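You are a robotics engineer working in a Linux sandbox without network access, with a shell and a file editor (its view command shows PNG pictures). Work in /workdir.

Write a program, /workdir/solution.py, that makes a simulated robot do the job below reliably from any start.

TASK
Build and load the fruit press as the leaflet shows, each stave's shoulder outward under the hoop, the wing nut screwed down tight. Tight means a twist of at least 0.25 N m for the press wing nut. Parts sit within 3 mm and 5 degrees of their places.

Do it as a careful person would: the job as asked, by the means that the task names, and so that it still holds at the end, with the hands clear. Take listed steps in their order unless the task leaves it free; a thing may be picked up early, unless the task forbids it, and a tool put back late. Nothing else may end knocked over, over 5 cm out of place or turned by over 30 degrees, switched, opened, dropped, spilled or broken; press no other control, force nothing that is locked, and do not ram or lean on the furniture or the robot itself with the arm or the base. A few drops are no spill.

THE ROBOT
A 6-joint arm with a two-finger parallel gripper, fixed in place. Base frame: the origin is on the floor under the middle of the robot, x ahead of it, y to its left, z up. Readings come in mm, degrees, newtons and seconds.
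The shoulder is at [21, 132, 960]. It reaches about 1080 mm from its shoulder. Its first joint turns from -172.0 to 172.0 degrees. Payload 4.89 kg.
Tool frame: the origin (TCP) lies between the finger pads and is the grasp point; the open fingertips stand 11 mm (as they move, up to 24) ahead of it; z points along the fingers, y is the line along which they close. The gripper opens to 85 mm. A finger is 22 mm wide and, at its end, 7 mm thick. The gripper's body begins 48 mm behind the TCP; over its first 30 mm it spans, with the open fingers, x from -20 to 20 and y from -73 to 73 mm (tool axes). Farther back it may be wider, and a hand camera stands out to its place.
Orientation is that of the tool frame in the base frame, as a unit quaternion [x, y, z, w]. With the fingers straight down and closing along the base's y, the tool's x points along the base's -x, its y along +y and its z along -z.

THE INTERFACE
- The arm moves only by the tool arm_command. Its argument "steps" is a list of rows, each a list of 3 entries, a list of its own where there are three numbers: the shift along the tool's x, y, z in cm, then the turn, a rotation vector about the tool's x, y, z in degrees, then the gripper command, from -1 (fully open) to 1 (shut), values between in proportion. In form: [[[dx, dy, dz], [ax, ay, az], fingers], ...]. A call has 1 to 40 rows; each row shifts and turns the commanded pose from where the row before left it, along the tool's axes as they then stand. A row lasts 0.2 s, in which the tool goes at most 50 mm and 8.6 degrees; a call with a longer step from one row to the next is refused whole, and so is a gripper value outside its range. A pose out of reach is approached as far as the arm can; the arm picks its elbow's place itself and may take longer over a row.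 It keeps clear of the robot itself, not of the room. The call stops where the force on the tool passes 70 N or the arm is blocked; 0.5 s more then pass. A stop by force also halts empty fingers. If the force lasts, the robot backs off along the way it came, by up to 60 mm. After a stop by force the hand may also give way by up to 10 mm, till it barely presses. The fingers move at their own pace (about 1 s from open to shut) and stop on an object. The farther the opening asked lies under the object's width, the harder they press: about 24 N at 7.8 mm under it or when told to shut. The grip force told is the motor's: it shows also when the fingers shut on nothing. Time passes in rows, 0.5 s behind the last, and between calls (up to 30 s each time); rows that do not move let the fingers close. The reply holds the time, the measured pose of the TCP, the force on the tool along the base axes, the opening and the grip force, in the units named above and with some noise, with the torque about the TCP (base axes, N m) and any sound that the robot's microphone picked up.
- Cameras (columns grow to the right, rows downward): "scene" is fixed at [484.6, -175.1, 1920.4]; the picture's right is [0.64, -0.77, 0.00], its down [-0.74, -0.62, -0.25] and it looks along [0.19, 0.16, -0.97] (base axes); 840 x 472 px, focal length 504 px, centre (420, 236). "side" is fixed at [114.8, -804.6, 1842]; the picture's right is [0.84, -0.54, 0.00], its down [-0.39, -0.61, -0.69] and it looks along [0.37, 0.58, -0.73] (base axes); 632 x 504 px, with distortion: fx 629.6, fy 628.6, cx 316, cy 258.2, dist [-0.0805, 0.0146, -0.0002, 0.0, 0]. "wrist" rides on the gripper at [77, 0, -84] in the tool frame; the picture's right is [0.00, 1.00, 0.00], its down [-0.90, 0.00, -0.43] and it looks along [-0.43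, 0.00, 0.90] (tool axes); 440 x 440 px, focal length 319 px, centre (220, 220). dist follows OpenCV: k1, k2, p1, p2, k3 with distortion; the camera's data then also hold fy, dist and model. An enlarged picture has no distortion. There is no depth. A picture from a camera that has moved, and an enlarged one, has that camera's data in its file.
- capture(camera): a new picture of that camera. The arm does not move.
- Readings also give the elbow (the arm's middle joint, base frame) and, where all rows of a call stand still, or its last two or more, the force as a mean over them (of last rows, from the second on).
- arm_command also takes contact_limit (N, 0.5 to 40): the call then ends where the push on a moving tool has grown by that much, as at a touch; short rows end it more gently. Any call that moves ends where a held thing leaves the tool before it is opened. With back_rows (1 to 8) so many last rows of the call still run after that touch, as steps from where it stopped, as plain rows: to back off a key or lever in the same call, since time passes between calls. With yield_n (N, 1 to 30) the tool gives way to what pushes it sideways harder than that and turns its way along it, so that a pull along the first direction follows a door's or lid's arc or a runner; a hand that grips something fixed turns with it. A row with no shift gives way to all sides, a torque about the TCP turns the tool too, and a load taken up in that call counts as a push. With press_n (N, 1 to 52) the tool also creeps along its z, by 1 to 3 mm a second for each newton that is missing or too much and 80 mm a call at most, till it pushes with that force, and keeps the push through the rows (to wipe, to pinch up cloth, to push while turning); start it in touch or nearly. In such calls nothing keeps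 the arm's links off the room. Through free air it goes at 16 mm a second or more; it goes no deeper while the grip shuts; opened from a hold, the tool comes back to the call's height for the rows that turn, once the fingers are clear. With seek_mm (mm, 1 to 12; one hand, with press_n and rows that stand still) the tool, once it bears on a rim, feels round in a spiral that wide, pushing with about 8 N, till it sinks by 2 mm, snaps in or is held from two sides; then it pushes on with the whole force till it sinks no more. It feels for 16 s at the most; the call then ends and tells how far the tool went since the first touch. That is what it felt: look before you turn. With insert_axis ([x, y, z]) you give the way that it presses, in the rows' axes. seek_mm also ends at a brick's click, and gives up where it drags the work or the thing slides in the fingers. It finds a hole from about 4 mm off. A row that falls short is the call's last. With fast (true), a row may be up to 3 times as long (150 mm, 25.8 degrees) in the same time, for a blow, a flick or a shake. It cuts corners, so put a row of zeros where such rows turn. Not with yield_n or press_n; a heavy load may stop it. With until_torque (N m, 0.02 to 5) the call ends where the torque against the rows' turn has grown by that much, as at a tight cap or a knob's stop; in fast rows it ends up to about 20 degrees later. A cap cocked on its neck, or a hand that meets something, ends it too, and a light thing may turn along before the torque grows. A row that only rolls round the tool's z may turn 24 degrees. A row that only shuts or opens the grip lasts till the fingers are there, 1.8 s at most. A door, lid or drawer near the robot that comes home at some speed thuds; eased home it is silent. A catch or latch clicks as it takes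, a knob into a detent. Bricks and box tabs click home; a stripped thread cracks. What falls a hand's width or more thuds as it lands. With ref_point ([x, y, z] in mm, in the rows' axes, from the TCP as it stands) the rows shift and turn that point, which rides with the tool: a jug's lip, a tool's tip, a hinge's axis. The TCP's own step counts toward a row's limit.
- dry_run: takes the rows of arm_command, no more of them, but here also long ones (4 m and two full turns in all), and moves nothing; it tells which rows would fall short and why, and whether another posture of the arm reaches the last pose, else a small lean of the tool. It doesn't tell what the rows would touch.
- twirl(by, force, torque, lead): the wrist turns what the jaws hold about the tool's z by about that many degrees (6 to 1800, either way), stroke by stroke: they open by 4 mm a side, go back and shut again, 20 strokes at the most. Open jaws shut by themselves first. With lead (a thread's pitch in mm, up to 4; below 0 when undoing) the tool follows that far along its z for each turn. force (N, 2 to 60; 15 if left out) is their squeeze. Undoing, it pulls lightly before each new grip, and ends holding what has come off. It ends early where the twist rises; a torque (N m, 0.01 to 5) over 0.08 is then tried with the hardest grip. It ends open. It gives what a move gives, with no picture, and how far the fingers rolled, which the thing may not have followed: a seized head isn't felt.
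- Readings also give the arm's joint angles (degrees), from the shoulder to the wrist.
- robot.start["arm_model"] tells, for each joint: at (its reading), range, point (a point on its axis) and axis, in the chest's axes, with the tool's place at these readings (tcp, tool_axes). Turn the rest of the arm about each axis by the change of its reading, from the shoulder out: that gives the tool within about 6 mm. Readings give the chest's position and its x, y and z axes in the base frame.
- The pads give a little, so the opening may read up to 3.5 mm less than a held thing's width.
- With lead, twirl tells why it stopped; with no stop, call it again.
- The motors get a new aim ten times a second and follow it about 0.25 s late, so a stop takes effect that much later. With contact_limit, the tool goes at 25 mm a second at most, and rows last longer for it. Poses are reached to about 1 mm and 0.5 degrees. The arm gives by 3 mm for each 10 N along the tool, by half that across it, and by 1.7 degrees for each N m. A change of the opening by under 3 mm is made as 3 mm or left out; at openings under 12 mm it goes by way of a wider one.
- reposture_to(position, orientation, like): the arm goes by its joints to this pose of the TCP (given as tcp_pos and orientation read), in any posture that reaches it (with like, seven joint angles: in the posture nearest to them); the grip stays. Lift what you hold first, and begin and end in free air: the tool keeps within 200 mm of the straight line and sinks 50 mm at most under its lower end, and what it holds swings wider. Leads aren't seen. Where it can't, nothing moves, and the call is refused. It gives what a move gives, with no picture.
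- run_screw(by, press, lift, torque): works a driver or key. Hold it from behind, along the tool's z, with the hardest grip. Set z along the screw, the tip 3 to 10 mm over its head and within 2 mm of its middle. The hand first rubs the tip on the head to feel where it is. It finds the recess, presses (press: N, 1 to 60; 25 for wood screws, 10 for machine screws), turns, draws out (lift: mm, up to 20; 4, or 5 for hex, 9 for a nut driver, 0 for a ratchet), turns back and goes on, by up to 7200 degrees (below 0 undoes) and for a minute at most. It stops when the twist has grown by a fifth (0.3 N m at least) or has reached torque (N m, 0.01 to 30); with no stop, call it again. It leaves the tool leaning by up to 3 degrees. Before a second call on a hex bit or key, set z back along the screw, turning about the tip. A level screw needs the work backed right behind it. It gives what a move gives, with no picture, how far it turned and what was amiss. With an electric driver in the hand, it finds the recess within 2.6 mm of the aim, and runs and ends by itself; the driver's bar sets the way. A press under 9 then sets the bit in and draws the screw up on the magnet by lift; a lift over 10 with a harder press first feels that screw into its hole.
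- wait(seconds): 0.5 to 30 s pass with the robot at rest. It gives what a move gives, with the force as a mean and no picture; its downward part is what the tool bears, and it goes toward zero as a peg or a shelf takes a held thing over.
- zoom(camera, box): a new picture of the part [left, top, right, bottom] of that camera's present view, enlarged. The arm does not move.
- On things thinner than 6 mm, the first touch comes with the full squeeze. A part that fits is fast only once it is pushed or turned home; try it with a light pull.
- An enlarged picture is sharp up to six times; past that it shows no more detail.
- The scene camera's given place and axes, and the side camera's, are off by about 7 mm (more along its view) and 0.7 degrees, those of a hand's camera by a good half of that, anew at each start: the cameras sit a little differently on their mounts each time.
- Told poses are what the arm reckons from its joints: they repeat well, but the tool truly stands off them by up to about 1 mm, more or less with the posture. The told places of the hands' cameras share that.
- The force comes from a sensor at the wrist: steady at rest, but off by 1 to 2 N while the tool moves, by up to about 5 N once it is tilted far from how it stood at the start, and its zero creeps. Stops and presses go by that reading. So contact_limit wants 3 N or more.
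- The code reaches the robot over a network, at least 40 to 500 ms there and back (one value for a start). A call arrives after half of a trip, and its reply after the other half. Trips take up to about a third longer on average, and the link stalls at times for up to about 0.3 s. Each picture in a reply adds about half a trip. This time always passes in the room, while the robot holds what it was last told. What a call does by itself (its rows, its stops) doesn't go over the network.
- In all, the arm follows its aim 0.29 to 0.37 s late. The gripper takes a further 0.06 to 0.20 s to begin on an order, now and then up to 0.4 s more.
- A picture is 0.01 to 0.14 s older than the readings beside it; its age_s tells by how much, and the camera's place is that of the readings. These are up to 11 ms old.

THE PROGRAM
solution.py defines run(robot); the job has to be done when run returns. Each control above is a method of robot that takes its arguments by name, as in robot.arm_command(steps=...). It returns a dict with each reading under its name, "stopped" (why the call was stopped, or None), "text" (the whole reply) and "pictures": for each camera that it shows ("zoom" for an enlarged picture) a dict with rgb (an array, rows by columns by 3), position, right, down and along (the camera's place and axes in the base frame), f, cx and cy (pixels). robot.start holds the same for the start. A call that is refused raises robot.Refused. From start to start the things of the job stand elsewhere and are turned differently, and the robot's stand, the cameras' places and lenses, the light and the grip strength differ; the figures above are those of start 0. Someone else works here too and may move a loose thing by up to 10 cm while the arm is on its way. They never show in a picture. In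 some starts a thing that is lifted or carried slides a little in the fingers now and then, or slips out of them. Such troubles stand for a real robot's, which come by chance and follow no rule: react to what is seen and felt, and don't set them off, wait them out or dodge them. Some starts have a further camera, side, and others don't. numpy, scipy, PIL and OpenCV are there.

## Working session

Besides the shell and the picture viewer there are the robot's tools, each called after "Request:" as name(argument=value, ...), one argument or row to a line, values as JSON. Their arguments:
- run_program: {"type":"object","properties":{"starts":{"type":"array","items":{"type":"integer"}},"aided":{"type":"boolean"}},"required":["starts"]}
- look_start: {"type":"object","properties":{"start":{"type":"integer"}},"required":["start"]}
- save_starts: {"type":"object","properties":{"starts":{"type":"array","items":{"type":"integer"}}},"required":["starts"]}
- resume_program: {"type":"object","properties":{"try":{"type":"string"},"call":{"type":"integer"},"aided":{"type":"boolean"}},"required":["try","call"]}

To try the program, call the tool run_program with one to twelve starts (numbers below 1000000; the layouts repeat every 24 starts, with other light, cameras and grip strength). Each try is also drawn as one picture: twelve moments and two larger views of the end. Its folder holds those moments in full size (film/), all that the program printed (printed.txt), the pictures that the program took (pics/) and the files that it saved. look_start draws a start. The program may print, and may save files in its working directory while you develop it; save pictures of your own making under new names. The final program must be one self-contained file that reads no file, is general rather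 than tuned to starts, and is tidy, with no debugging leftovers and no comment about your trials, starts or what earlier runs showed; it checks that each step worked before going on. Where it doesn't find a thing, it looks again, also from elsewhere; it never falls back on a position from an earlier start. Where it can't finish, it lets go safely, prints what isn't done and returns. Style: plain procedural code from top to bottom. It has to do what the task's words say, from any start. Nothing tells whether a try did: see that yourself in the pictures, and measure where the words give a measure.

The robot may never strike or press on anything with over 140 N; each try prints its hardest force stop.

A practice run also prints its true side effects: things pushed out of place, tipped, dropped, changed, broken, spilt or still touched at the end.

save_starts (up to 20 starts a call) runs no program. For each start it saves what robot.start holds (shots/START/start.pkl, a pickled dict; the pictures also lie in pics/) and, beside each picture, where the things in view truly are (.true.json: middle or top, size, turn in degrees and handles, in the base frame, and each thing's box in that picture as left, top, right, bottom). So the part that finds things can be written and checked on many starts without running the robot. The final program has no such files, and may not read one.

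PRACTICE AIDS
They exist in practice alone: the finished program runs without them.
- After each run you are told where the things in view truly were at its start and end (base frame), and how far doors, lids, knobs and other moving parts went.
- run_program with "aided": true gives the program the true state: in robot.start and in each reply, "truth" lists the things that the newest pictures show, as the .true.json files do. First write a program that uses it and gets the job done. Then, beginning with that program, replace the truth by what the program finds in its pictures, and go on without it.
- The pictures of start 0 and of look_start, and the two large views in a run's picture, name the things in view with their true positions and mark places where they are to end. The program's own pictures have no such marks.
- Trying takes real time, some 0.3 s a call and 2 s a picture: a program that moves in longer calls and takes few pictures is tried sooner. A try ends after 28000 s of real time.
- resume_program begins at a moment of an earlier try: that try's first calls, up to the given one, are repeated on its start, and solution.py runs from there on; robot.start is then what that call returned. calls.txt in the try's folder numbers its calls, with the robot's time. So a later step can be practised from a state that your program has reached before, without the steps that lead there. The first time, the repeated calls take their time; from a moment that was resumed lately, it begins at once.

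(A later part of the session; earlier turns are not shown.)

```bash
cd /workdir && cat src/a_head.py src/b_shapes.py src/c_arm.py src/d_cam.py
```

```text
"""Builds and loads the fruit press in the order of its leaflet.

The wrist camera surveys the table and is calibrated on the press base. Every part is
then looked at again, gripped, measured in the hand, set down by touch and checked.
Lengths are in mm and angles in degrees; a pose is a 4 x 4 matrix in the robot's base frame,
turned so that x points at the table.
"""
import itertools
from collections import Counter

import cv2
import numpy as np
from scipy import ndimage
from scipy.spatial import ConvexHull, KDTree
from scipy.spatial.transform import Rotation

ORIGIN = np.zeros(3)
UP = np.array([0.0, 0.0, 1.0])

# The press. Its frame lies on the basket floor, at the spindle, with x along the rib.
FLOOR_OVER_TABLE = 42.0
POCKET_DEPTH = 16.0
SPINDLE_TOP = 136.0
SHOULDER = 78.0
THREAD_LEAD_IN = 5.0

# The leaflet's steps: the kind of part, how deep it sinks in, and each place and turn in the press's frame.
STEPS = {
    "the pulp bundles": ("pulp bundle", POCKET_DEPTH, [((0, 29.5, 0), 90), ((0, -29.5, 0), 270)]),
    "the boards": ("board", 0, [((0, 31, 62), 90), ((0, -31, 62), 270)]),
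    "the staves": ("stave", POCKET_DEPTH, [((64 * np.cos(np.radians(yaw)), 64 * np.sin(np.radians(yaw)), 0), yaw)
                                           for yaw in range(18, 360, 36)]),
    "the hoop": ("hoop", 25, [((0, 0, SHOULDER), 90)]),
    "the lower blocks": ("block", 0, [((21, 0, 76), 90), ((-21, 0, 76), 90)]),
    "the upper blocks": ("block", 0, [((0, 21, 98), 0), ((0, -21, 98), 0)]),
    "the wing nut": ("wing nut", THREAD_LEAD_IN, [((0, 0, SPINDLE_TOP - THREAD_LEAD_IN), 0)]),
}

# Groups of kinds: those that are never moved, that look alike, and that may stand in numbers.
FIXTURES = ("base", "spindle", "leaflet", "rack")
HALF_MOONS = ("pulp bundle", "board")
CROWD = ("pulp bundle", "stave", "block", "wing nut")

# The pitch and roll in which things may rest on the table.
UPRIGHT = [(0, 0)]
LYING = {"pulp bundle": [(90, 0), (-90, 0)], "board": [(0, 0), (90, 0), (-90, 0)],
         "stave": [(90, 0), (-90, 0), (0, 90)], "wing nut": [(0, 180), (0, 65)]}

# The wrist camera in the tool frame.
CAMERA_PLACE = np.array([77.0, 0.0, -83.0])
CAMERA_AXES = np.array([[0.0, 1.0, 0.0], [-0.9027, 0.0, -0.4303], [-0.4303, 0.0, 0.9027]])
CAMERA_TILT = 25.5
CAMERA_FOCAL = 318.9
CAMERA_SIZE = 440

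# How far a fit may move a pose, along and round its three axes.
MOUNT_SPREAD = (4.0, 4.0, 7.0, 0.5, 0.5, 0.5)
STANDING = (8.0, 8.0, 0.02, 0.01, 0.01, 30.0)
STACKED = (4.0, 4.0, 0.5, 0.5, 0.5, 6.0)
SEATED = (0.3, 0.3, 6.0, 1.0, 1.0, 1.0)
TUMBLED = (15.0, 15.0, 15.0, 20.0, 20.0, 20.0)

# Colours against the table's: log(R/G), log(B/G) and the range of the log of the brightness.
COLOURS = {"table": [(0.0, 0.0, -0.42, 0.2)], "dark": [(0.02, 0.01, -9.0, -0.62)],
           "white": [(0.05, -0.05, 0.1, 9.0)], "red": [(0.58, -0.02, -9.0, 9.0)],
           "pale": [(0.11, -0.18, -0.9, 9.0), (0.18, -0.27, 0.0, 9.0)],
           "oak": [(0.28, -0.37, -9.0, 0.1)], "brown": [(0.29, -0.2, -9.0, -0.15)]}
WOODS = ("pale", "oak", "brown")
# The colours that a known thing of a colour accounts for, where that is more than its own.
ACCOUNTS_FOR = {"oak": ("oak", "brown"), "white": ("white", "pale", "red", "brown"), "steel": ("dark",)}

CELL = 4.0  # of the grid in which things are sought
FARTHEST = 1130.0  # from the robot, for a part
FULLY_OPEN = 85.0
RELEASE = 7.0  # by which the fingers open to let go
LEAST_GAP = 0.4  # for the hand in the press
ROOM_TO_TAKE = 2.5  # for the hand on the table
TOUCH = 6.0  # N
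TIGHT = 0.4  # N m
STROKE_START, STROKE_END = -130.0, 130.0  # the last joint's angles in turning the nut
FEELERS = ((0, 0), (0, 0), (2, 0), (-2, 0), (0, 1.6), (0, -1.6))  # shifts that are tried to find a seat


# ---------------------------------------------------------------- poses

def pose_from(rotation, place=ORIGIN):
    result = np.eye(4)
    result[:3, :3], result[:3, 3] = rotation.as_matrix(), place
    return result


def pose(place=ORIGIN, yaw=0.0, pitch=0.0, roll=0.0):
    return pose_from(Rotation.from_euler("ZYX", [yaw, pitch, roll], degrees=True), place)


def tool_pose(place, yaw=0.0, lean=0.0):
    """Fingers down; yaw points away from the camera, and the fingers lean that way."""
    return pose(place, yaw, 180.0 - lean)


def inverse(frame):
    return np.linalg.inv(frame)


def apply(frame, points):
    return np.asarray(points, float) @ frame[:3, :3].T + frame[:3, 3]


def shifted(frame, shift):
    result = frame.copy()
    result[:3, 3] += shift
    return result


def nudged(frame, change):
    """The frame moved along and turned about its own axes by six numbers."""
    return frame @ pose_from(Rotation.from_rotvec(change[3:], degrees=True), change[:3])


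def turn_between(first, second):
    return Rotation.from_matrix(first[:3, :3].T @ second[:3, :3]).as_rotvec(degrees=True)


def blend(first, second, share):
    result = nudged(first, np.r_[0, 0, 0, share * turn_between(first, second)])
    return shifted(result, share * (second[:3, 3] - first[:3, 3]))


def heading(vector):
    return float(np.degrees(np.arctan2(vector[1], vector[0])))


def direction(angle):
    return np.array([np.cos(np.radians(angle)), np.sin(np.radians(angle)), 0.0])


def wrapped(angle, period=360.0):
    return (angle + period / 2) % period - period / 2


def norm(vectors):
    return np.sqrt(np.einsum("...i,...i", vectors, vectors))


# ---------------------------------------------------------------- shapes

def prism(outline, *heights):
    return np.array([(x, y, z) for z in heights for x, y in outline], float)


def oblong(left, right, half):
    return [(x, y) for x in (left, right) for y in (-half, half)]


def arc(radius, first=0.0, last=360.0, count=25, middle=0.0):
    return [(middle + radius * direction(angle)[0], radius * direction(angle)[1])
            for angle in np.linspace(first, last, count)]


def half_moon(radius, gap, middle, *heights):
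    """A disc's part beyond a chord; the origin lies that middle's way from the disc's centre."""
    angle = np.degrees(np.arccos(gap / radius))
    return prism(arc(radius, -angle, angle, 13, -middle), *heights)


def ball(radius, middle):
    return np.vstack([prism(arc(radius * direction(angle)[0], count=13), radius * direction(angle)[1])
                      for angle in range(-75, 76, 30)]) + middle


def surface_points(pieces, spacing):
    points = []
    for piece in pieces:
        for a, b, c in piece[ConvexHull(piece).simplices]:
            count = int(np.ceil(max(norm([b - a, c - b, a - c])) / spacing))
            i, j = np.triu_indices(count + 1)
            points.append(a + np.outer(i, b - a) / count + np.outer(count - j, c - a) / count)
    points = np.vstack(pieces + points)
    return points[np.unique(np.round(points / (0.7 * spacing)), axis=0, return_index=True)[1]]


def outside(planes, points):
    """About how far points lie outside the convex pieces with these faces; below zero within them."""
    return np.min([(points @ plane[:, :3].T + plane[:, 3]).max(1) for plane in planes], axis=0)


def shape(colour, count, pieces, turns=(), spacing=4.0):
    """A kind of thing: convex pieces that stand on z = 0, and the turns that leave it looking the same."""
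    corners = np.vstack(pieces)
    middle = (corners.min(0) + corners.max(0)) / 2
    surface = surface_points(pieces, spacing)
    chance = np.random.default_rng(0)
    cloud = chance.uniform(corners.min(0) - 10, corners.max(0) + 10, (6000, 3))
    planes = [ConvexHull(piece).equations for piece in pieces]
    depth = outside(planes, cloud)
    return {"colour": colour, "count": count, "pieces": pieces, "corners": corners, "middle": middle,
            "radius": norm(corners - middle).max(), "surface": surface, "planes": planes,
            "inner": cloud[depth < 0][:50], "shell": cloud[(depth > 4) & (depth < 10) & (cloud[:, 2] > 0)][:70],
            "twins": [pose(middle, *turn) @ pose(-middle) for turn in ((0, 0, 0), *turns)]}


FLIP = [(0, 0, 180)]
TONGUE = oblong(-6.7, 1.4, 14.8) + [(2.7, -7.5), (3.1, 0), (2.7, 7.5)]
SHAPES = {
    "base": shape("red", 1, [prism(arc(95, count=49), 28, 52), prism(arc(80.5, count=11), 52, 58),
                             prism(oblong(-122, -121, 8.5) + oblong(-91, -90, 16.5), 33, 42)]
                  + [apply(pose(yaw=angle), piece) for angle in (0, 120, 240)
                     for piece in (prism(oblong(70, 114, 12), 0, 7), prism(oblong(66, 86, 10), 7, 28))],
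                  spacing=5),
    "spindle": shape("steel", 1, [prism(arc(7, count=13), 0, SPINDLE_TOP)], spacing=3),
    "leaflet": shape("white", 1, [np.vstack([prism(oblong(0, 8, 210), 0), prism(oblong(160, 168, 210), 248)])],
                     spacing=8),
    "rack": shape("brown", 1, [prism(oblong(-53, 53, 116), 0, 24)], spacing=5),
    "pulp bundle": shape("pale", 2, [np.vstack([half_moon(47.3, 10.3, 29.5, 0, 60),
                                                half_moon(50, 9, 29.5, 8, 52)])], FLIP),
    "board": shape("pale", 2, [half_moon(53, 8.6, 31, 1, 13)], FLIP),
    "stave": shape("oak", 10, [
        np.vstack([prism(oblong(-5.3, 5.3, 13.4), 0), prism(oblong(-6.7, 6.7, 14.8), 1, SHOULDER)]),
        np.vstack([prism(TONGUE, SHOULDER, 95.6), prism(oblong(-6.7, -3, 14.8), 103.0)])]),
    "hoop": shape("dark", 1, [prism(arc(68.4, angle, angle + 15, 2) + arc(72.4, angle, angle + 15, 2), 0, 18)
                              for angle in range(0, 360, 15)]
                  + [prism(oblong(71 * side, 94 * side, 7), 0, 18) for side in (-1, 1)], FLIP),
    "block": shape("brown", 4, [prism(oblong(-38.6, 38.6, 10.7), 0.3, 21.7)], [(0, 0, 90), (0, 0, 180), (0, 0, 270)]),
    "wing nut": shape("red", 1, [prism(arc(30), 0, 6), prism(arc(18.1), 6, 34),
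                                 prism(arc(6, count=13), -54, 54)[:, ::-1] + 26 * UP,
                                 ball(9.3, (-54, 0, 26)), ball(9.3, (54, 0, 26))]),
}


def base_edges():
    """Points on the edges of the base's bright top faces, each with the way that leads off its face."""
    edges = [(89.5 * way + 52 * UP, -way) for way in map(direction, range(0, 360, 4))]
    for angle in range(18, 360, 36):
        out, along = direction(angle), direction(angle + 90)
        for apothem, side, spread in ((76.6, 1, 1.5), (71.3, -1, 1), (56.7, 1, 1), (52.4, -1, 1)):
            edges += [(apothem * out + spread * step * along + 58 * UP, side * out) for step in range(-12, 13, 4)]
        edges += [(step * out + 15.25 * side * along + 58 * UP, -side * along)
                  for step in range(60, 70, 3) for side in (-1, 1)]
    edges += [(np.array([step * end, 5.5 * side, 50]), np.array([0, side, 0]))
              for step in range(15, 46, 3) for end in (-1, 1) for side in (-1, 1)]
    edges += [(5 * way + (FLOOR_OVER_TABLE + SPINDLE_TOP) * UP, way) for way in map(direction, range(0, 360, 10))]
    return np.array(edges).transpose(1, 0, 2)


BASE_EDGES = base_edges()


def hand_boxes(width):
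    """The gripper and its camera at an opening, as the low and high corners of boxes in the tool frame."""
    tip, half = fingertip(width), width / 2
    finger = [((-11, half, tip - 38), (11, half + 7, tip)),
              ((-11, half + 7, tip - 38), (11, half + 14, tip - 12)),
              ((-14, half, -48), (14, min(half + 32, 74), tip - 35)),
              ((-19.5, half - 4, -48), (19.5, half + 16, tip - 39))]
    other = [((x, -far, z), (wide, -near, deep)) for (x, near, z), (wide, far, deep) in finger]
    body = [((-20, -62 - width / 7, -84), (20, 62 + width / 7, -48)), ((-39, -39, -200), (39, 39, -80)),
            ((-58, -18, -115), (-37, 18, -77)), ((37, -14, -115), (102, 14, -76))]
    return np.array(finger + other + body, float)


def box_corners(box):
    return np.array(list(itertools.product(*box.T)))


# ---------------------------------------------------------------- the arm

def measure_arm(start):
    """Link lengths from the arm model that the robot reports."""
    model = start["arm_model"]
    point, across = np.array(model["point"]), np.array(model["axis"][1])

    def span(first, second):
        step = point[second] - point[first]
        return norm(step - across * (step @ across))

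    return {"axis": point[0] + start["chest position"], "upper": span(1, 3), "fore": span(3, 4),
            "wrist": span(4, 6) ** 2 - ((point[6] - point[5]) @ model["axis"][6]) ** 2,
            "side": (point[6] - point[0]) @ across,
            "hand": (model["tcp"] - point[5]) @ model["axis"][6], "roll": model["range"][6][1]}


def posture(arm, tool):
    """Where the arm's joints lie for a tool pose, how much reach is left, and the last joint's angle."""
    along = tool[:3, 2]
    knuckle = tool[:3, 3] - arm["hand"] * along
    offset = knuckle - arm["axis"]
    swing = heading(offset) - np.degrees(np.arcsin(min(1.0, arm["side"] / norm(offset[:2]))))
    across = direction(swing + 90)
    out = np.cross(along, across)
    out /= norm(out)
    wrist = knuckle - np.sqrt(arm["wrist"]) * out
    reach = wrist - arm["side"] * across - arm["axis"]
    length = norm(reach)
    foot = (length ** 2 + arm["upper"] ** 2 - arm["fore"] ** 2) / (2 * length)
    rise = np.sqrt(max(0.0, arm["upper"] ** 2 - foot ** 2))
    elbow = arm["axis"] + (foot * reach + rise * np.cross(reach, across)) / length
    roll = np.degrees(np.arctan2(along @ np.cross(tool[:3, 0], out), -tool[:3, 0] @ out))
    return {"joints": np.array([elbow, arm["axis"] + reach, wrist, knuckle]),
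            "spare": arm["upper"] + arm["fore"] - length, "roll": roll}


def reachable(arm, tool, spare=4.0):
    stance = posture(arm, tool)
    return stance["spare"] > spare and abs(stance["roll"]) < arm["roll"] - 3


def grip_command(width):
    return float(np.clip(1 - 2 * width / FULLY_OPEN, -1, 1))


def fingertip(width):
    """How far the fingertips stand ahead of the TCP at an opening."""
    return np.sqrt(57.5 ** 2 - (width / 2 - 5.5) ** 2) - 33


def take_reading(job, reply):
    job["tool"] = job["frame"] @ pose_from(Rotation.from_quat(reply["orientation"]), reply["tcp_pos"])
    job["width"] = reply["grip_width"]
    job["twist"] = reply["wrist_torque"][2]
    return reply


def turn_frame(job, angle):
    """Turns the frame that the program works in about the robot's middle."""
    turn = pose(yaw=-angle)
    for name in ("frame", "tool", "aim"):
        job[name] = turn @ job[name]
    job["arm"]["axis"] = apply(turn, job["arm"]["axis"])
    return turn


def move(job, path, step=45.0, turn=8.0, **options):
    """Leads the tool through a list of poses. False where it touched something or fell short."""
    stops = [job["aim"]]
    for goal in path:
        start = stops[-1]
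        count = int(np.ceil(max(norm(goal[:3, 3] - start[:3, 3]) / step,
                                norm(turn_between(start, goal)) / turn, 1)))
        stops += [blend(start, goal, (k + 1) / count) for k in range(count)]
    stops.append(stops[-1])
    for first in range(0, len(stops) - 1, 40):
        part = stops[first:first + 41]
        rows = [[((inverse(a) @ b)[:3, 3] / 10).tolist(), turn_between(a, b).tolist(),
                 grip_command(job["opening"])] for a, b in zip(part, part[1:])]
        reply = take_reading(job, job["robot"].arm_command(steps=rows, **options))
        if reply["stopped"] or "out of reach" in reply["text"]:
            if "left the tool" in reply["text"]:
                set_grip(job, 0)
            job["aim"] = job["tool"]
            return False
        job["aim"] = part[-1]
    if not options:
        gap = norm(job["tool"][:3, 3] - job["aim"][:3, 3])
        job["aim"] = blend(job["aim"], job["tool"], 1.0 if gap > 3 else 0.3)
    return True


def set_grip(job, opening):
    job["opening"] = opening
    rows = [[[0, 0, 0], [0, 0, 0], grip_command(opening)]] * 2
    take_reading(job, job["robot"].arm_command(steps=rows))


def swing_path(arm, start, goal):
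    """Poses from one place in free air to another, turning the way that the last joint allows."""
    ends = [frame[:3, 3] - arm["axis"] for frame in (start, goal)]
    rolls = [posture(arm, frame)["roll"] for frame in (start, goal)]
    swings = [heading(end) for end in ends]
    plain = [pose(yaw=-swing) @ nudged(frame, [0, 0, 0, 0, 0, -roll])
             for frame, swing, roll in zip((start, goal), swings, rolls)]
    count = int(max(norm(ends[1] - ends[0]) / 42, abs(rolls[1] - rolls[0] - swings[1] + swings[0]) / 7)) + 1
    path = []
    for share in np.arange(1, count) / count:
        swing, roll, radius, height = np.array([1 - share, share]) @ [
            [swing, roll, norm(end[:2]), end[2]] for swing, roll, end in zip(swings, rolls, ends)]
        frame = nudged(pose(yaw=swing) @ blend(*plain, share), [0, 0, 0, 0, 0, roll])
        frame[:3, 3] = arm["axis"] + radius * direction(swing) + height * UP
        path.append(drawn_in(arm, frame))
    return path + [goal]


def drawn_in(arm, tool, spare=4.0):
    """The pose, pulled toward the robot as far as it takes to be within reach."""
    while (short := spare - posture(arm, tool)["spare"]) > 0:
        tool = shifted(tool, -(short + 0.5) * direction(heading(tool[:3, 3] - arm["axis"])))
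    return tool


# ---------------------------------------------------------------- pictures

def take_view(job, target=None, radius=None):
    """A wrist picture; with a target, one that is enlarged to show that radius round it."""
    if target is None:
        picture = job["robot"].capture(camera="wrist")["pictures"]["wrist"]
    else:
        seen = CAMERA_AXES @ (apply(inverse(job["tool"]), target) - CAMERA_PLACE)
        half = int(np.clip(radius * CAMERA_FOCAL / seen[2], 40, CAMERA_SIZE / 2 - 10))
        middle = np.clip(CAMERA_SIZE / 2 + CAMERA_FOCAL * seen[:2] / seen[2], half, CAMERA_SIZE - half)
        box = [int(value) + side * half for side in (-1, 1) for value in middle]
        picture = job["robot"].zoom(camera="wrist", box=box)["pictures"]["zoom"]
    axes = np.transpose([picture["right"], picture["down"], picture["along"]])
    view = {"told": job["frame"] @ pose_from(Rotation.from_matrix(axes), picture["position"]),
            "f": picture["f"], "centre": np.array([picture["cx"], picture["cy"]]) - 0.5,
            "rgb": picture["rgb"], "tool": job["tool"], "width": job["width"]}
    return prepare_view(job, view)


def log_colours(rgb):
    red, green, blue = np.log(cv2.GaussianBlur(rgb.astype(np.float32), (0, 0), 0.8) + 3).transpose(2, 0, 1)
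    return np.dstack([red - green, blue - green, green])


def prepare_view(job, view):
    """Adds the true camera, the part of the picture that the hand leaves clear, and the colours."""
    view["camera"] = nudged(view["told"], job["mount"])
    boxes = [box_corners(box) for box in hand_boxes(view["width"])[:8]]
    for box in boxes:
        box[:, 1] = np.copysign(np.maximum(abs(box[:, 1]), view["width"] / 2), box[:, 1].sum())
    boxes = [apply(view["tool"], box) for box in boxes]
    view["clear"] = 1 - cv2.dilate(hull_mask(view, boxes), np.ones((9, 9))).astype(np.float32)
    tints = log_colours(view["rgb"])
    view["brightness"] = tints[..., 2] + 0.6 * tints[..., 0]
    tints[..., :2] -= job["cast"]
    table = tints[..., 2][(norm(tints[..., :2]) < 0.03) & (view["clear"] > 0) & (tints[..., 2] > 4)]
    tints[..., 2] -= np.percentile(table, 55) if len(table) > 4000 else 5.0
    tints[..., :2] += np.maximum(tints[..., :1] - 0.6, 0) * np.float32([-1, 0.2])
    a, b, level = tints.transpose(2, 0, 1)
    costs = {}
    for name, samples in COLOURS.items():
        cost = np.min([(a - red) ** 2 + (b - blue) ** 2 + 0.16 * (level - level.clip(low, high)) ** 2
                       for red, blue, low, high in samples], axis=0)
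        costs[name] = cv2.morphologyEx(cost, cv2.MORPH_CLOSE, np.ones((5, 5))) if name in ("pale", "brown") else cost
    least = np.min(list(costs.values()), axis=0)
    odds = {name: np.exp((least - cost) / 0.005) for name, cost in costs.items()}
    view["colours"] = {name: value / sum(odds.values()) for name, value in odds.items()}
    view["tints"], view["likeness"] = tints * np.float32([1, 1, 0.25]), {}
    return view


def hull_mask(view, pieces):
    mask = np.zeros(view["rgb"].shape[:2], np.uint8)
    for piece in pieces:
        hull = cv2.convexHull(project(view, piece).clip(-9000, 9000).astype(np.float32))
        cv2.fillConvexPoly(mask, np.round(hull * 16).astype(np.int32), 1, shift=4)
    return mask


def project(view, points):
    seen = (points - view["camera"][:3, 3]) @ view["camera"][:3, :3]
    return view["centre"] + view["f"] * seen[..., :2] / np.maximum(seen[..., 2:], 1.0)


def in_sight(view, points):
    return sample(view["clear"], project(view, points)) > 0.9


def sample(image, pixels):
    """The image's values at a list or a table of pixel places."""
    if not len(pixels):
        return np.zeros(pixels.shape[:-1] + image.shape[2:])
    values = cv2.remap(image, pixels.reshape(len(pixels), -1, 2).astype(np.float32), None, cv2.INTER_LINEAR)
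    return values.reshape(pixels.shape[:-1] + image.shape[2:])
```

```bash
cd /workdir && cat src/e_fit.py src/f_find.py
```

```text
# ---------------------------------------------------------------- fitting shapes to pictures

def middle_of(thing):
    return apply(thing["pose"], SHAPES[thing["kind"]]["middle"])


def points_of(thing):
    return apply(thing["pose"], SHAPES[thing["kind"]]["surface"])


def pieces_of(thing):
    return [apply(thing["pose"], piece) for piece in SHAPES[thing["kind"]]["pieces"]]


def stands(thing):
    return thing["pose"][2, 2] > 0.99


def score_of(thing):
    return thing["score"]


def scale_at(view, place):
    """Pixels for each mm at a place."""
    return view["f"] / max(30.0, (place - view["camera"][:3, 3]) @ view["camera"][:3, 2])


def outline(thing, view):
    """Points along a thing's silhouette, and the outward direction in the picture at each."""
    pieces, points, normals = pieces_of(thing), [], []
    for piece in pieces:
        pixels = project(view, piece)
        order = cv2.convexHull(pixels.astype(np.float32), returnPoints=False)[:, 0]
        onward = np.append(order[1:], order[0])
        sides = pixels[onward] - pixels[order]
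        lengths = norm(sides)
        ends = np.cumsum(lengths)
        marks = np.arange(2.0, ends[-1], max(3.0, ends[-1] / 120))
        index = np.searchsorted(ends, marks)
        share = ((ends[index] - marks) / lengths[index])[:, None]
        points.append(share * piece[order[index]] + (1 - share) * piece[onward[index]])
        normals.append(sides[index, ::-1] * (1, -1) / lengths[index, None])
    points, normals = np.vstack(points), np.vstack(normals)
    outer = sample(hull_mask(view, pieces), project(view, points) + 2.5 * normals) == 0
    return points[outer], normals[outer]


def kindred(colour, view):
    """How well each pixel suits a colour, or one that it may take on in strong light or in shade."""
    return sum(view["colours"][other] for other in (WOODS if colour in WOODS else [colour]))


def likeness(name, view):
    """An image of the tints, and of how well each pixel suits a kind of thing."""
    colour = SHAPES[name]["colour"]
    if colour not in view["likeness"]:
        suits = cv2.dilate(2 * kindred(colour, view) + view["colours"][colour], np.ones((3, 3)))
        view["likeness"][colour] = np.dstack([view["tints"], suits])
    return view["likeness"][colour]


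def silhouette_edges(thing, view):
    return *outline(thing, view), likeness(thing["kind"], view)


def top_edges(thing, view):
    """The base's top faces, which are told from what lies round them by their brightness."""
    points, ways = apply(thing["pose"], BASE_EDGES[0]), BASE_EDGES[1] @ thing["pose"][:3, :3].T
    pixels = project(view, points)
    normals = (project(view, points + np.cross(UP, ways)) - pixels)[:, ::-1] * (-1, 1)
    normals *= np.sign(np.sum((project(view, points + ways) - pixels) * normals, axis=1))[:, None]
    return points, normals / norm(normals)[:, None], view["brightness"]


def find_edges(view, points, normals, image, reach, step):
    """Where the image falls most along each normal, and by how much."""
    offsets = np.arange(-reach - step, reach + step + 0.1, 0.5)
    lines = project(view, points)[:, None] + normals[:, None] * offsets[:, None]
    profile = np.cumsum(sample(image, lines), axis=1)
    span = int(2 * step)
    inner = (profile[:, span:-span] - profile[:, :-2 * span]) / span
    outer = (profile[:, 2 * span:] - profile[:, span:-span]) / span
    falls = inner - outer if image.ndim == 2 else inner[..., 3] * norm((inner - outer)[..., :3])
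    offsets = offsets[span:-span] + 0.25
    best = np.argmax(falls * (1 - 0.3 * (offsets / reach) ** 2), axis=1)
    found = project(view, points) + normals * offsets[best][:, None]
    clear = np.minimum(*(sample(view["clear"], found + side * step * normals) for side in (-1, 1))) > 0.9
    return found, np.where(clear & (best > 0) & (best < len(offsets) - 1), falls[np.arange(len(best)), best], 0)


def fit(thing, views, spread, reaches, edges=silhouette_edges, mount=None, about=None):
    """Moves a thing's pose till its edges lie on those in the pictures.

    spread tells how far it may move along and round the axes of about; reaches, how far off edges are
    sought in each round. With mount, the camera's error is fitted too, and returned.
    """
    about = pose(middle_of(thing)) if about is None else about
    start = inverse(about) @ thing["pose"]
    spread = np.r_[spread, MOUNT_SPREAD if mount is not None else []]
    change = np.r_[np.zeros(6), mount if mount is not None else []]
    for reach in reaches:
        found = []
        for view in views:
            points, normals, image = edges(thing, view)
            scale = scale_at(view, middle_of(thing))
            pixels, falls = find_edges(view, points, normals, image, max(1.5, reach * scale), max(2.0, scale))
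            keep = falls > 0.15
            found.append((view, points[keep], normals[keep] / scale, pixels[keep], np.minimum(falls[keep], 0.5)))
        weight = np.concatenate([entry[-1] for entry in found])
        back = inverse(thing["pose"])

        def gaps(values):
            shift = nudged(about, values[:6]) @ start @ back
            for view in views if mount is not None else []:
                view["camera"] = nudged(view["told"], values[6:])
            return np.concatenate([np.sum((project(view, apply(shift, points)) - pixels) * normals, axis=1)
                                   for view, points, normals, pixels, _ in found])

        slopes = np.array([gaps(change + 0.01 * unit) for unit in np.eye(len(change))])
        now = gaps(change)
        slopes, step = (slopes - now) / 0.01, np.zeros(len(change))
        for _ in range(5):
            trust = weight / (1 + ((now + step @ slopes) / (0.25 * reach + 0.15)) ** 2) / (0.2 * reach) ** 2
            step = -np.linalg.solve((slopes * trust) @ slopes.T + np.diag(spread ** -2.0),
                                    (slopes * trust) @ now + change / spread ** 2)
        change += step
        gaps(change)
        thing["pose"] = nudged(about, change[:6]) @ start
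    return change[6:]


# ---------------------------------------------------------------- finding things

def evidence(views, images, low, high, cell):
    """For each cell of a box, the mean of the images over the views that show it."""
    count = np.ceil((np.array(high) - low) / cell).astype(int) + 1
    total = np.zeros((count[2], count[0], count[1], 2), np.float32)
    for view, image in zip(views, images):
        lens = np.array([[view["f"], 0, view["centre"][0]], [0, view["f"], view["centre"][1]], [0, 0, 1]])
        lens = lens @ inverse(view["camera"])[:3]
        both = np.dstack([image * view["clear"], view["clear"]])
        for k, layer in enumerate(total):
            warp = lens @ [[0, cell, low[0]], [cell, 0, low[1]], [0, 0, low[2] + k * cell], [0, 0, 1]]
            layer += cv2.warpPerspective(both, warp, layer.shape[1::-1], flags=cv2.WARP_INVERSE_MAP + cv2.INTER_LINEAR)
    return (total[..., 0] / np.maximum(total[..., 1], 1.7)).transpose(1, 2, 0)


def cover(things, views, anew=True):
    """Marks in each view how far off the known things are, and which colours they account for."""
    for view in views:
        if anew:
            view["depth"] = np.full(view["clear"].shape, 9000, np.float32)
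            view["known"] = {name: np.zeros(view["clear"].shape, np.uint8) for name in COLOURS}
        for thing in things:
            kind = SHAPES[thing["kind"]]
            mask = cv2.dilate(hull_mask(view, pieces_of(thing)), np.ones((5, 5)))
            for name in ACCOUNTS_FOR.get(kind["colour"], [kind["colour"]]):
                view["known"][name] |= mask
            if thing["kind"] not in ("leaflet", "rack"):
                distance = norm(middle_of(thing) - view["camera"][:3, 3])
                view["depth"][(mask > 0) & (view["depth"] > distance)] = distance


def judge(thing, views):
    """How much of a thing's outline and surface the pictures bear out, and how much of it they show."""
    kind = SHAPES[thing["kind"]]
    hits, fills, sights = [], [], 0.0
    for view in views:
        nearer = view["depth"] < norm(middle_of(thing) - view["camera"][:3, 3]) - 10
        free = view["clear"] * ~nearer
        points, normals, image = silhouette_edges(thing, view)
        scale = scale_at(view, middle_of(thing))
        pixels = project(view, points)
        shown = sample(free, pixels) > 0.9
        found, falls = find_edges(view, points, normals, image, 2.5 * max(1.0, scale), max(2.0, scale))
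        hits.append((np.minimum(falls / 0.2, 1) / (1 + (norm(found - pixels) / max(1.1, 0.9 * scale)) ** 4))[shown])
        pixels = project(view, apply(thing["pose"], kind["inner"]))
        suits = (view["colours"][kind["colour"]] + kindred(kind["colour"], view)) / 2
        fills.append(sample(suits, pixels)[sample(free, pixels) > 0.9])
        sights += shown.mean() if len(shown) else 0.0
    match, fill = (sum(map(np.sum, part)) / (sum(map(len, part)) + 1) for part in (hits, fills))
    thing.update(score=match * min(1.0, fill / 0.7), fill=fill, sights=sights)
    return thing["score"]


def guess_pose(job, name, volume, low, seed, attitudes):
    """A random search round a seed for the pose that best fills the volume: on the table in an attitude, or any."""
    kind, chance = SHAPES[name], job["chance"]
    inner, shell = len(kind["inner"]), len(kind["shell"])
    probes = (np.vstack([kind["inner"], kind["shell"]]) - kind["middle"]).astype(np.float32)
    weights = np.repeat([1 / inner, -0.7 / shell], [inner, shell])
    count, axes = (1500 * len(attitudes), UP) if attitudes else (8000, np.ones(3))
    if attitudes:
        angles = np.c_[chance.uniform(0, 360, count), chance.choice(attitudes, count)]
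        turns = Rotation.from_euler("ZYX", angles, degrees=True)
    else:
        turns = Rotation.random(count, chance)
    places = seed - turns.apply(chance.choice(kind["inner"], count) - kind["middle"])
    lever = 12 if name == "stave" and attitudes == UPRIGHT else kind["radius"]
    for jitter in (6.0, 4.0, 3.0, 2.0, 1.0, 0.0):
        matrices = turns.as_matrix().astype(np.float32)
        floor = job["table"] - (matrices[:, 2] @ (kind["corners"] - kind["middle"]).T).min(1)
        places[:, 2] = floor if attitudes else np.maximum(places[:, 2], floor - 3)
        cells = np.round(((matrices @ probes.T).transpose(0, 2, 1) + (places - low)[:, None]) / CELL).astype(int)
        merits = volume[tuple(cells.clip(0, np.array(volume.shape) - 1).transpose(2, 0, 1))] @ weights
        order = np.argsort(-merits)
        result = pose_from(turns[order[0]], places[order[0]])
        keep = np.repeat(order[:count // 60], 20)
        places = places[keep] + chance.normal(0, jitter, (len(keep), 3))
        turns = Rotation.from_rotvec(chance.normal(0, jitter / lever, (len(keep), 3)) * axes) * turns[keep]
    return result @ pose(-kind["middle"])


def best_fit(name, guesses, views, spread, reaches):
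    """Fits each guess of a thing's pose to the pictures and gives the best outcome."""
    tries = [{"kind": name, "pose": guess} for guess in guesses]
    for thing in tries:
        fit(thing, views, spread, reaches)
        judge(thing, views)
    return max(tries, key=score_of)


def laid_flat(job, name, frame):
    """The nearest pose in which a thing rests on the table with one of its axes upright."""
    kind, axis = SHAPES[name], np.abs(frame[2, :3]).argmax()
    level = pose_from(Rotation.align_vectors([UP], [frame[:3, axis] * np.sign(frame[2, axis])])[0]) @ frame
    level = shifted(level, apply(frame, kind["middle"]) - apply(level, kind["middle"]))
    foot = level[2, 3] if level[2, 2] > 0.99 else apply(level, kind["corners"])[:, 2].min()
    return shifted(level, (job["table"] - foot) * UP)


def lies_flat(job, thing, slack):
    """Whether a thing rests on the table, to within some mm and degrees."""
    flat = laid_flat(job, thing["kind"], thing["pose"])
    height = middle_of(thing)[2] - apply(flat, SHAPES[thing["kind"]]["middle"])[2]
    return abs(height) < slack and norm(turn_between(flat, thing["pose"])) < 2 * slack


def settle(job, name, guess, views, resting):
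    """The best fit of a rough pose, or of one that it could be mistaken for; if resting, on the table only."""
    kind, thing = SHAPES[name], {"kind": name, "pose": guess, "score": 0.0}
    reaches = (12, 8, 5, 3, 2) if name == "rack" else (7, 5, 3, 2, 1.5)

    def variants(frame, step):
        yaws = {"stave": range(0, 360, step), "hoop": range(-20, 21, 10)}.get(name, [0])
        rolls = (0, 180) if name == "stave" and frame[2, 2] < 0.9 else (0,)
        return [frame @ pose(kind["middle"], yaw, 0, roll) @ pose(-kind["middle"]) for yaw in yaws for roll in rolls]

    if not resting:
        thing = best_fit(name, variants(guess, 90), views, TUMBLED, (10, 7) + reaches)
    if lies_flat(job, thing, 12):
        flat = laid_flat(job, name, thing["pose"])
        guesses = variants(flat, 45) if flat[2, 2] > 0.9 else [laid_flat(job, name, one) for one in variants(flat, 90)]
        flat = best_fit(name, guesses, views, STANDING, reaches)
        if name in HALF_MOONS and flat["pose"][2, 2] > 0.9 and flat["score"] < 0.75 < flat["fill"] + 0.15:
            guesses = [flat["pose"] @ pose(yaw=yaw) for yaw in range(0, 360, 45)]
            flat = best_fit(name, guesses, views, STANDING, (10,) + reaches)
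        thing = flat if flat["score"] > thing["score"] - 0.07 else thing
    thing["pose"] = max((thing["pose"] @ twin for twin in kind["twins"]), key=lambda frame: frame[2, 2])
    return thing


def showing(views, place, most=4):
    """The views that show a place best."""
    def merit(view):
        pixel = project(view, place)
        return sample(view["clear"], pixel[None])[0] * scale_at(view, place) * (1 - norm(pixel - 220) / 500)
    return sorted((view for view in views if merit(view) > 0), key=merit, reverse=True)[:most]


def short_of(job, names):
    """Those of the kinds of which not all are known."""
    return [name for name in names if sum(thing["kind"] == name for thing in job["things"]) < SHAPES[name]["count"]]


def unknown_volume(views, colour, low, high):
    """Where the views show a colour; what known things account for counts less."""
    return evidence(views, [view["colours"][colour] * (1 - np.float32(0.6) * view["known"][colour])
                            for view in views], low, high, CELL)


def seeds_of(job, views, name, low, high):
    """The places in a box that most look like a piece of an unknown thing of a kind, best first."""
    volume = unknown_volume(views, SHAPES[name]["colour"], low, high)
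    merit = ndimage.uniform_filter(volume, 3)
    if name != "rack":
        merit -= 0.7 * np.maximum(ndimage.uniform_filter(volume, (25, 25, 1)) - 0.4, 0)
    best = merit.max(2)
    cells = np.argwhere((best == ndimage.maximum_filter(best, 7)) & (best > 0.55))
    cells = cells[np.argsort(-best[tuple(cells.T)])]
    seeds = low + CELL * np.c_[cells, merit.argmax(2)[tuple(cells.T)]]
    return seeds[on_table(job, seeds) & (norm(seeds[:, :2] - job["arm"]["axis"][:2]) < FARTHEST)]


def search(job, views, names, seeds, upright, patience):
    """Adds things of these kinds, all of one colour, that the views show at the seeds."""
    colour, tried = SHAPES[names[0]]["colour"], []
    for seed in seeds:
        if len(tried) == patience or not (short_of(job, names) or upright and not tried and names[0] in CROWD):
            return
        near = showing(views, seed, 5)
        fresh = sum(sample(view["colours"][colour] * (1 - view["known"][colour]), project(view, seed[None]))[0]
                    for view in near)
        if fresh < max(0.8, 0.4 * len(near)) or any(norm(seed - place) < 30 for place in tried):
            continue
        span = 2 * SHAPES[names[0]]["radius"] + 10
        low = np.r_[seed[:2] - span, job["table"] + 2]
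        volume = unknown_volume(near, colour, low, np.r_[seed[:2] + span, seed[2] + 100])
        tries = [(name, attitudes) for name in (names if upright else short_of(job, names))
                 for attitudes in ([UPRIGHT] if upright else [[one] for one in LYING.get(name, UPRIGHT)] + [None])]
        thing = max((settle(job, name, guess_pose(job, name, volume, low, seed, attitudes), near, upright)
                     for name, attitudes in tries), key=score_of)
        if thing["score"] > (0.5 if upright else 0.6) and thing["sights"] > 1.1 and could_lie_so(job, thing):
            job["things"].append(thing)
            cover([thing], views, anew=False)
        else:
            tried.append(seed)


def could_lie_so(job, thing):
    """Whether a thing has its room to itself and something to rest on."""
    kind, points = SHAPES[thing["kind"]], points_of(thing)
    for other in job["things"]:
        inner = apply(inverse(other["pose"]) @ thing["pose"], kind["inner"])
        if np.mean(outside(SHAPES[other["kind"]]["planes"], inner) < 0) > 0.3:
            return False
    others = apply(inverse(thing["pose"]), around(obstacles(job), middle_of(thing), kind["radius"] + 10))
    return points[:, 2].min() < job["table"] + 10 or len(others) > 0 and outside(kind["planes"], others).min() < 8


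def on_table(job, points, margin=15.0):
    return (points[..., :2] @ job["edges"][:, :2].T + job["edges"][:, 2]).max(-1) < -margin


def patches(views, images, low, high, cell=5.0):
    """The patches at the height of low in which the images are bright, as lists of places, largest first."""
    bright = evidence(views, images, low, (*high[:2], low[2]), cell)[..., 0] > 0.5
    labels, count = ndimage.label(ndimage.binary_opening(bright, iterations=2))
    return sorted((np.argwhere(labels == k + 1) * cell + low[:2] for k in range(count)), key=len, reverse=True)


def map_table(job, views, low, high):
    """Finds the table's edges, and the leaflet by the long edge that it stands on."""
    bare = [np.float32((norm(view["tints"][..., :2]) < 0.035) & (view["tints"][..., 2] > -0.2)) for view in views]
    job["bare"] = np.vstack([patch for patch in patches(views, bare, low, high) if len(patch) > 100])
    job["edges"] = ConvexHull(job["bare"]).equations
    cover(job["things"], views)
    paper = patches(views, [view["colours"]["white"] for view in views], low, high)
    paper = [patch[on_table(job, patch, 0)] for patch in paper]
    paper = np.vstack([np.zeros((0, 2))] + [patch for patch in paper if len(patch) > 200])
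    if len(paper):
        corners = cv2.approxPolyDP(cv2.convexHull(paper.astype(np.float32)), 12, True)[:, 0]
        sides = corners - np.roll(corners, -1, axis=0)
        front = np.argmax(sides[:, 1])
        place = (*(corners[front] - sides[front] / 2), job["table"])
        leaflet = {"pose": pose(place, heading(sides[front]) - 90)}
        along = [pose((0, offset, 0)) for offset in range(-160, 161, 40)]
        for steps in (along, [pose((x, 0, 0), yaw) for x in (-40, -20, 0) for yaw in (-9, 0, 9)], along):
            guesses = [leaflet["pose"] @ step for step in steps]
            leaflet = best_fit("leaflet", guesses, views, (20, 30, 1, 0.5, 0.5, 10), (25, 15, 10, 6, 4))
        job["things"].append(leaflet)


def find_things(job, views, low, high, patience):
    """Looks in a box for what is not known yet: first for things that stand, then for any that have tumbled."""
    cover(job["things"], views)
    for upright in (True, False):
        for names in (["rack"], ["pulp bundle", "board"], ["stave"], ["block"], ["wing nut"], ["hoop"]):
            if short_of(job, names) and (upright or names[0] != "rack") or upright and names[0] in CROWD:
                search(job, views, names, seeds_of(job, views, names[0], low, high), upright, patience)


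def refresh(job, thing, views):
    """Fits a known thing anew, and forgets it where the views don't bear it out."""
    name, flat = thing["kind"], lies_flat(job, thing, 1.5)
    guess = laid_flat(job, name, thing["pose"]) if flat else thing["pose"]
    spread = STANDING if flat else STACKED if guess[2, 2] > 0.998 else TUMBLED
    found = best_fit(name, [guess], views, spread, (4, 2, 1.5, 1))
    if found["sights"] < 1.2:
        return
    if found["score"] < 0.85 or spread == TUMBLED or flat and not (thing.get("sure") and guess[2, 2] > 0.9):
        found = max(found, settle(job, name, guess, views, flat), key=score_of)
    if found["score"] < 0.8:
        free = best_fit(name, [found["pose"]], views, TUMBLED, (7, 5, 3, 2, 1.5))
        found = free if free["score"] > found["score"] + 0.1 else found
    thing.update(found, sure=found["score"] > 0.75)
    if found["score"] < (0.4 if name == "hoop" else 0.5):
        forget(job, thing)


def look_again(job, views, low, high, patience):
    """Brings what is known of the loose things in a box up to date."""
    cover(job["things"], views)
    for thing in [thing for thing in job["things"] if is_loose(thing)]:
        place = middle_of(thing)
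        if np.all((place > low) & (place < high)) and (near := showing(views, place)):
            refresh(job, thing, near)
    find_things(job, views, low, high, patience)


def is_loose(thing):
    return thing["kind"] not in FIXTURES and "place" not in thing


def is_known(job, thing):
    return any(thing is other for other in job["things"])


def forget(job, thing):
    job["things"] = [other for other in job["things"] if other is not thing]
```

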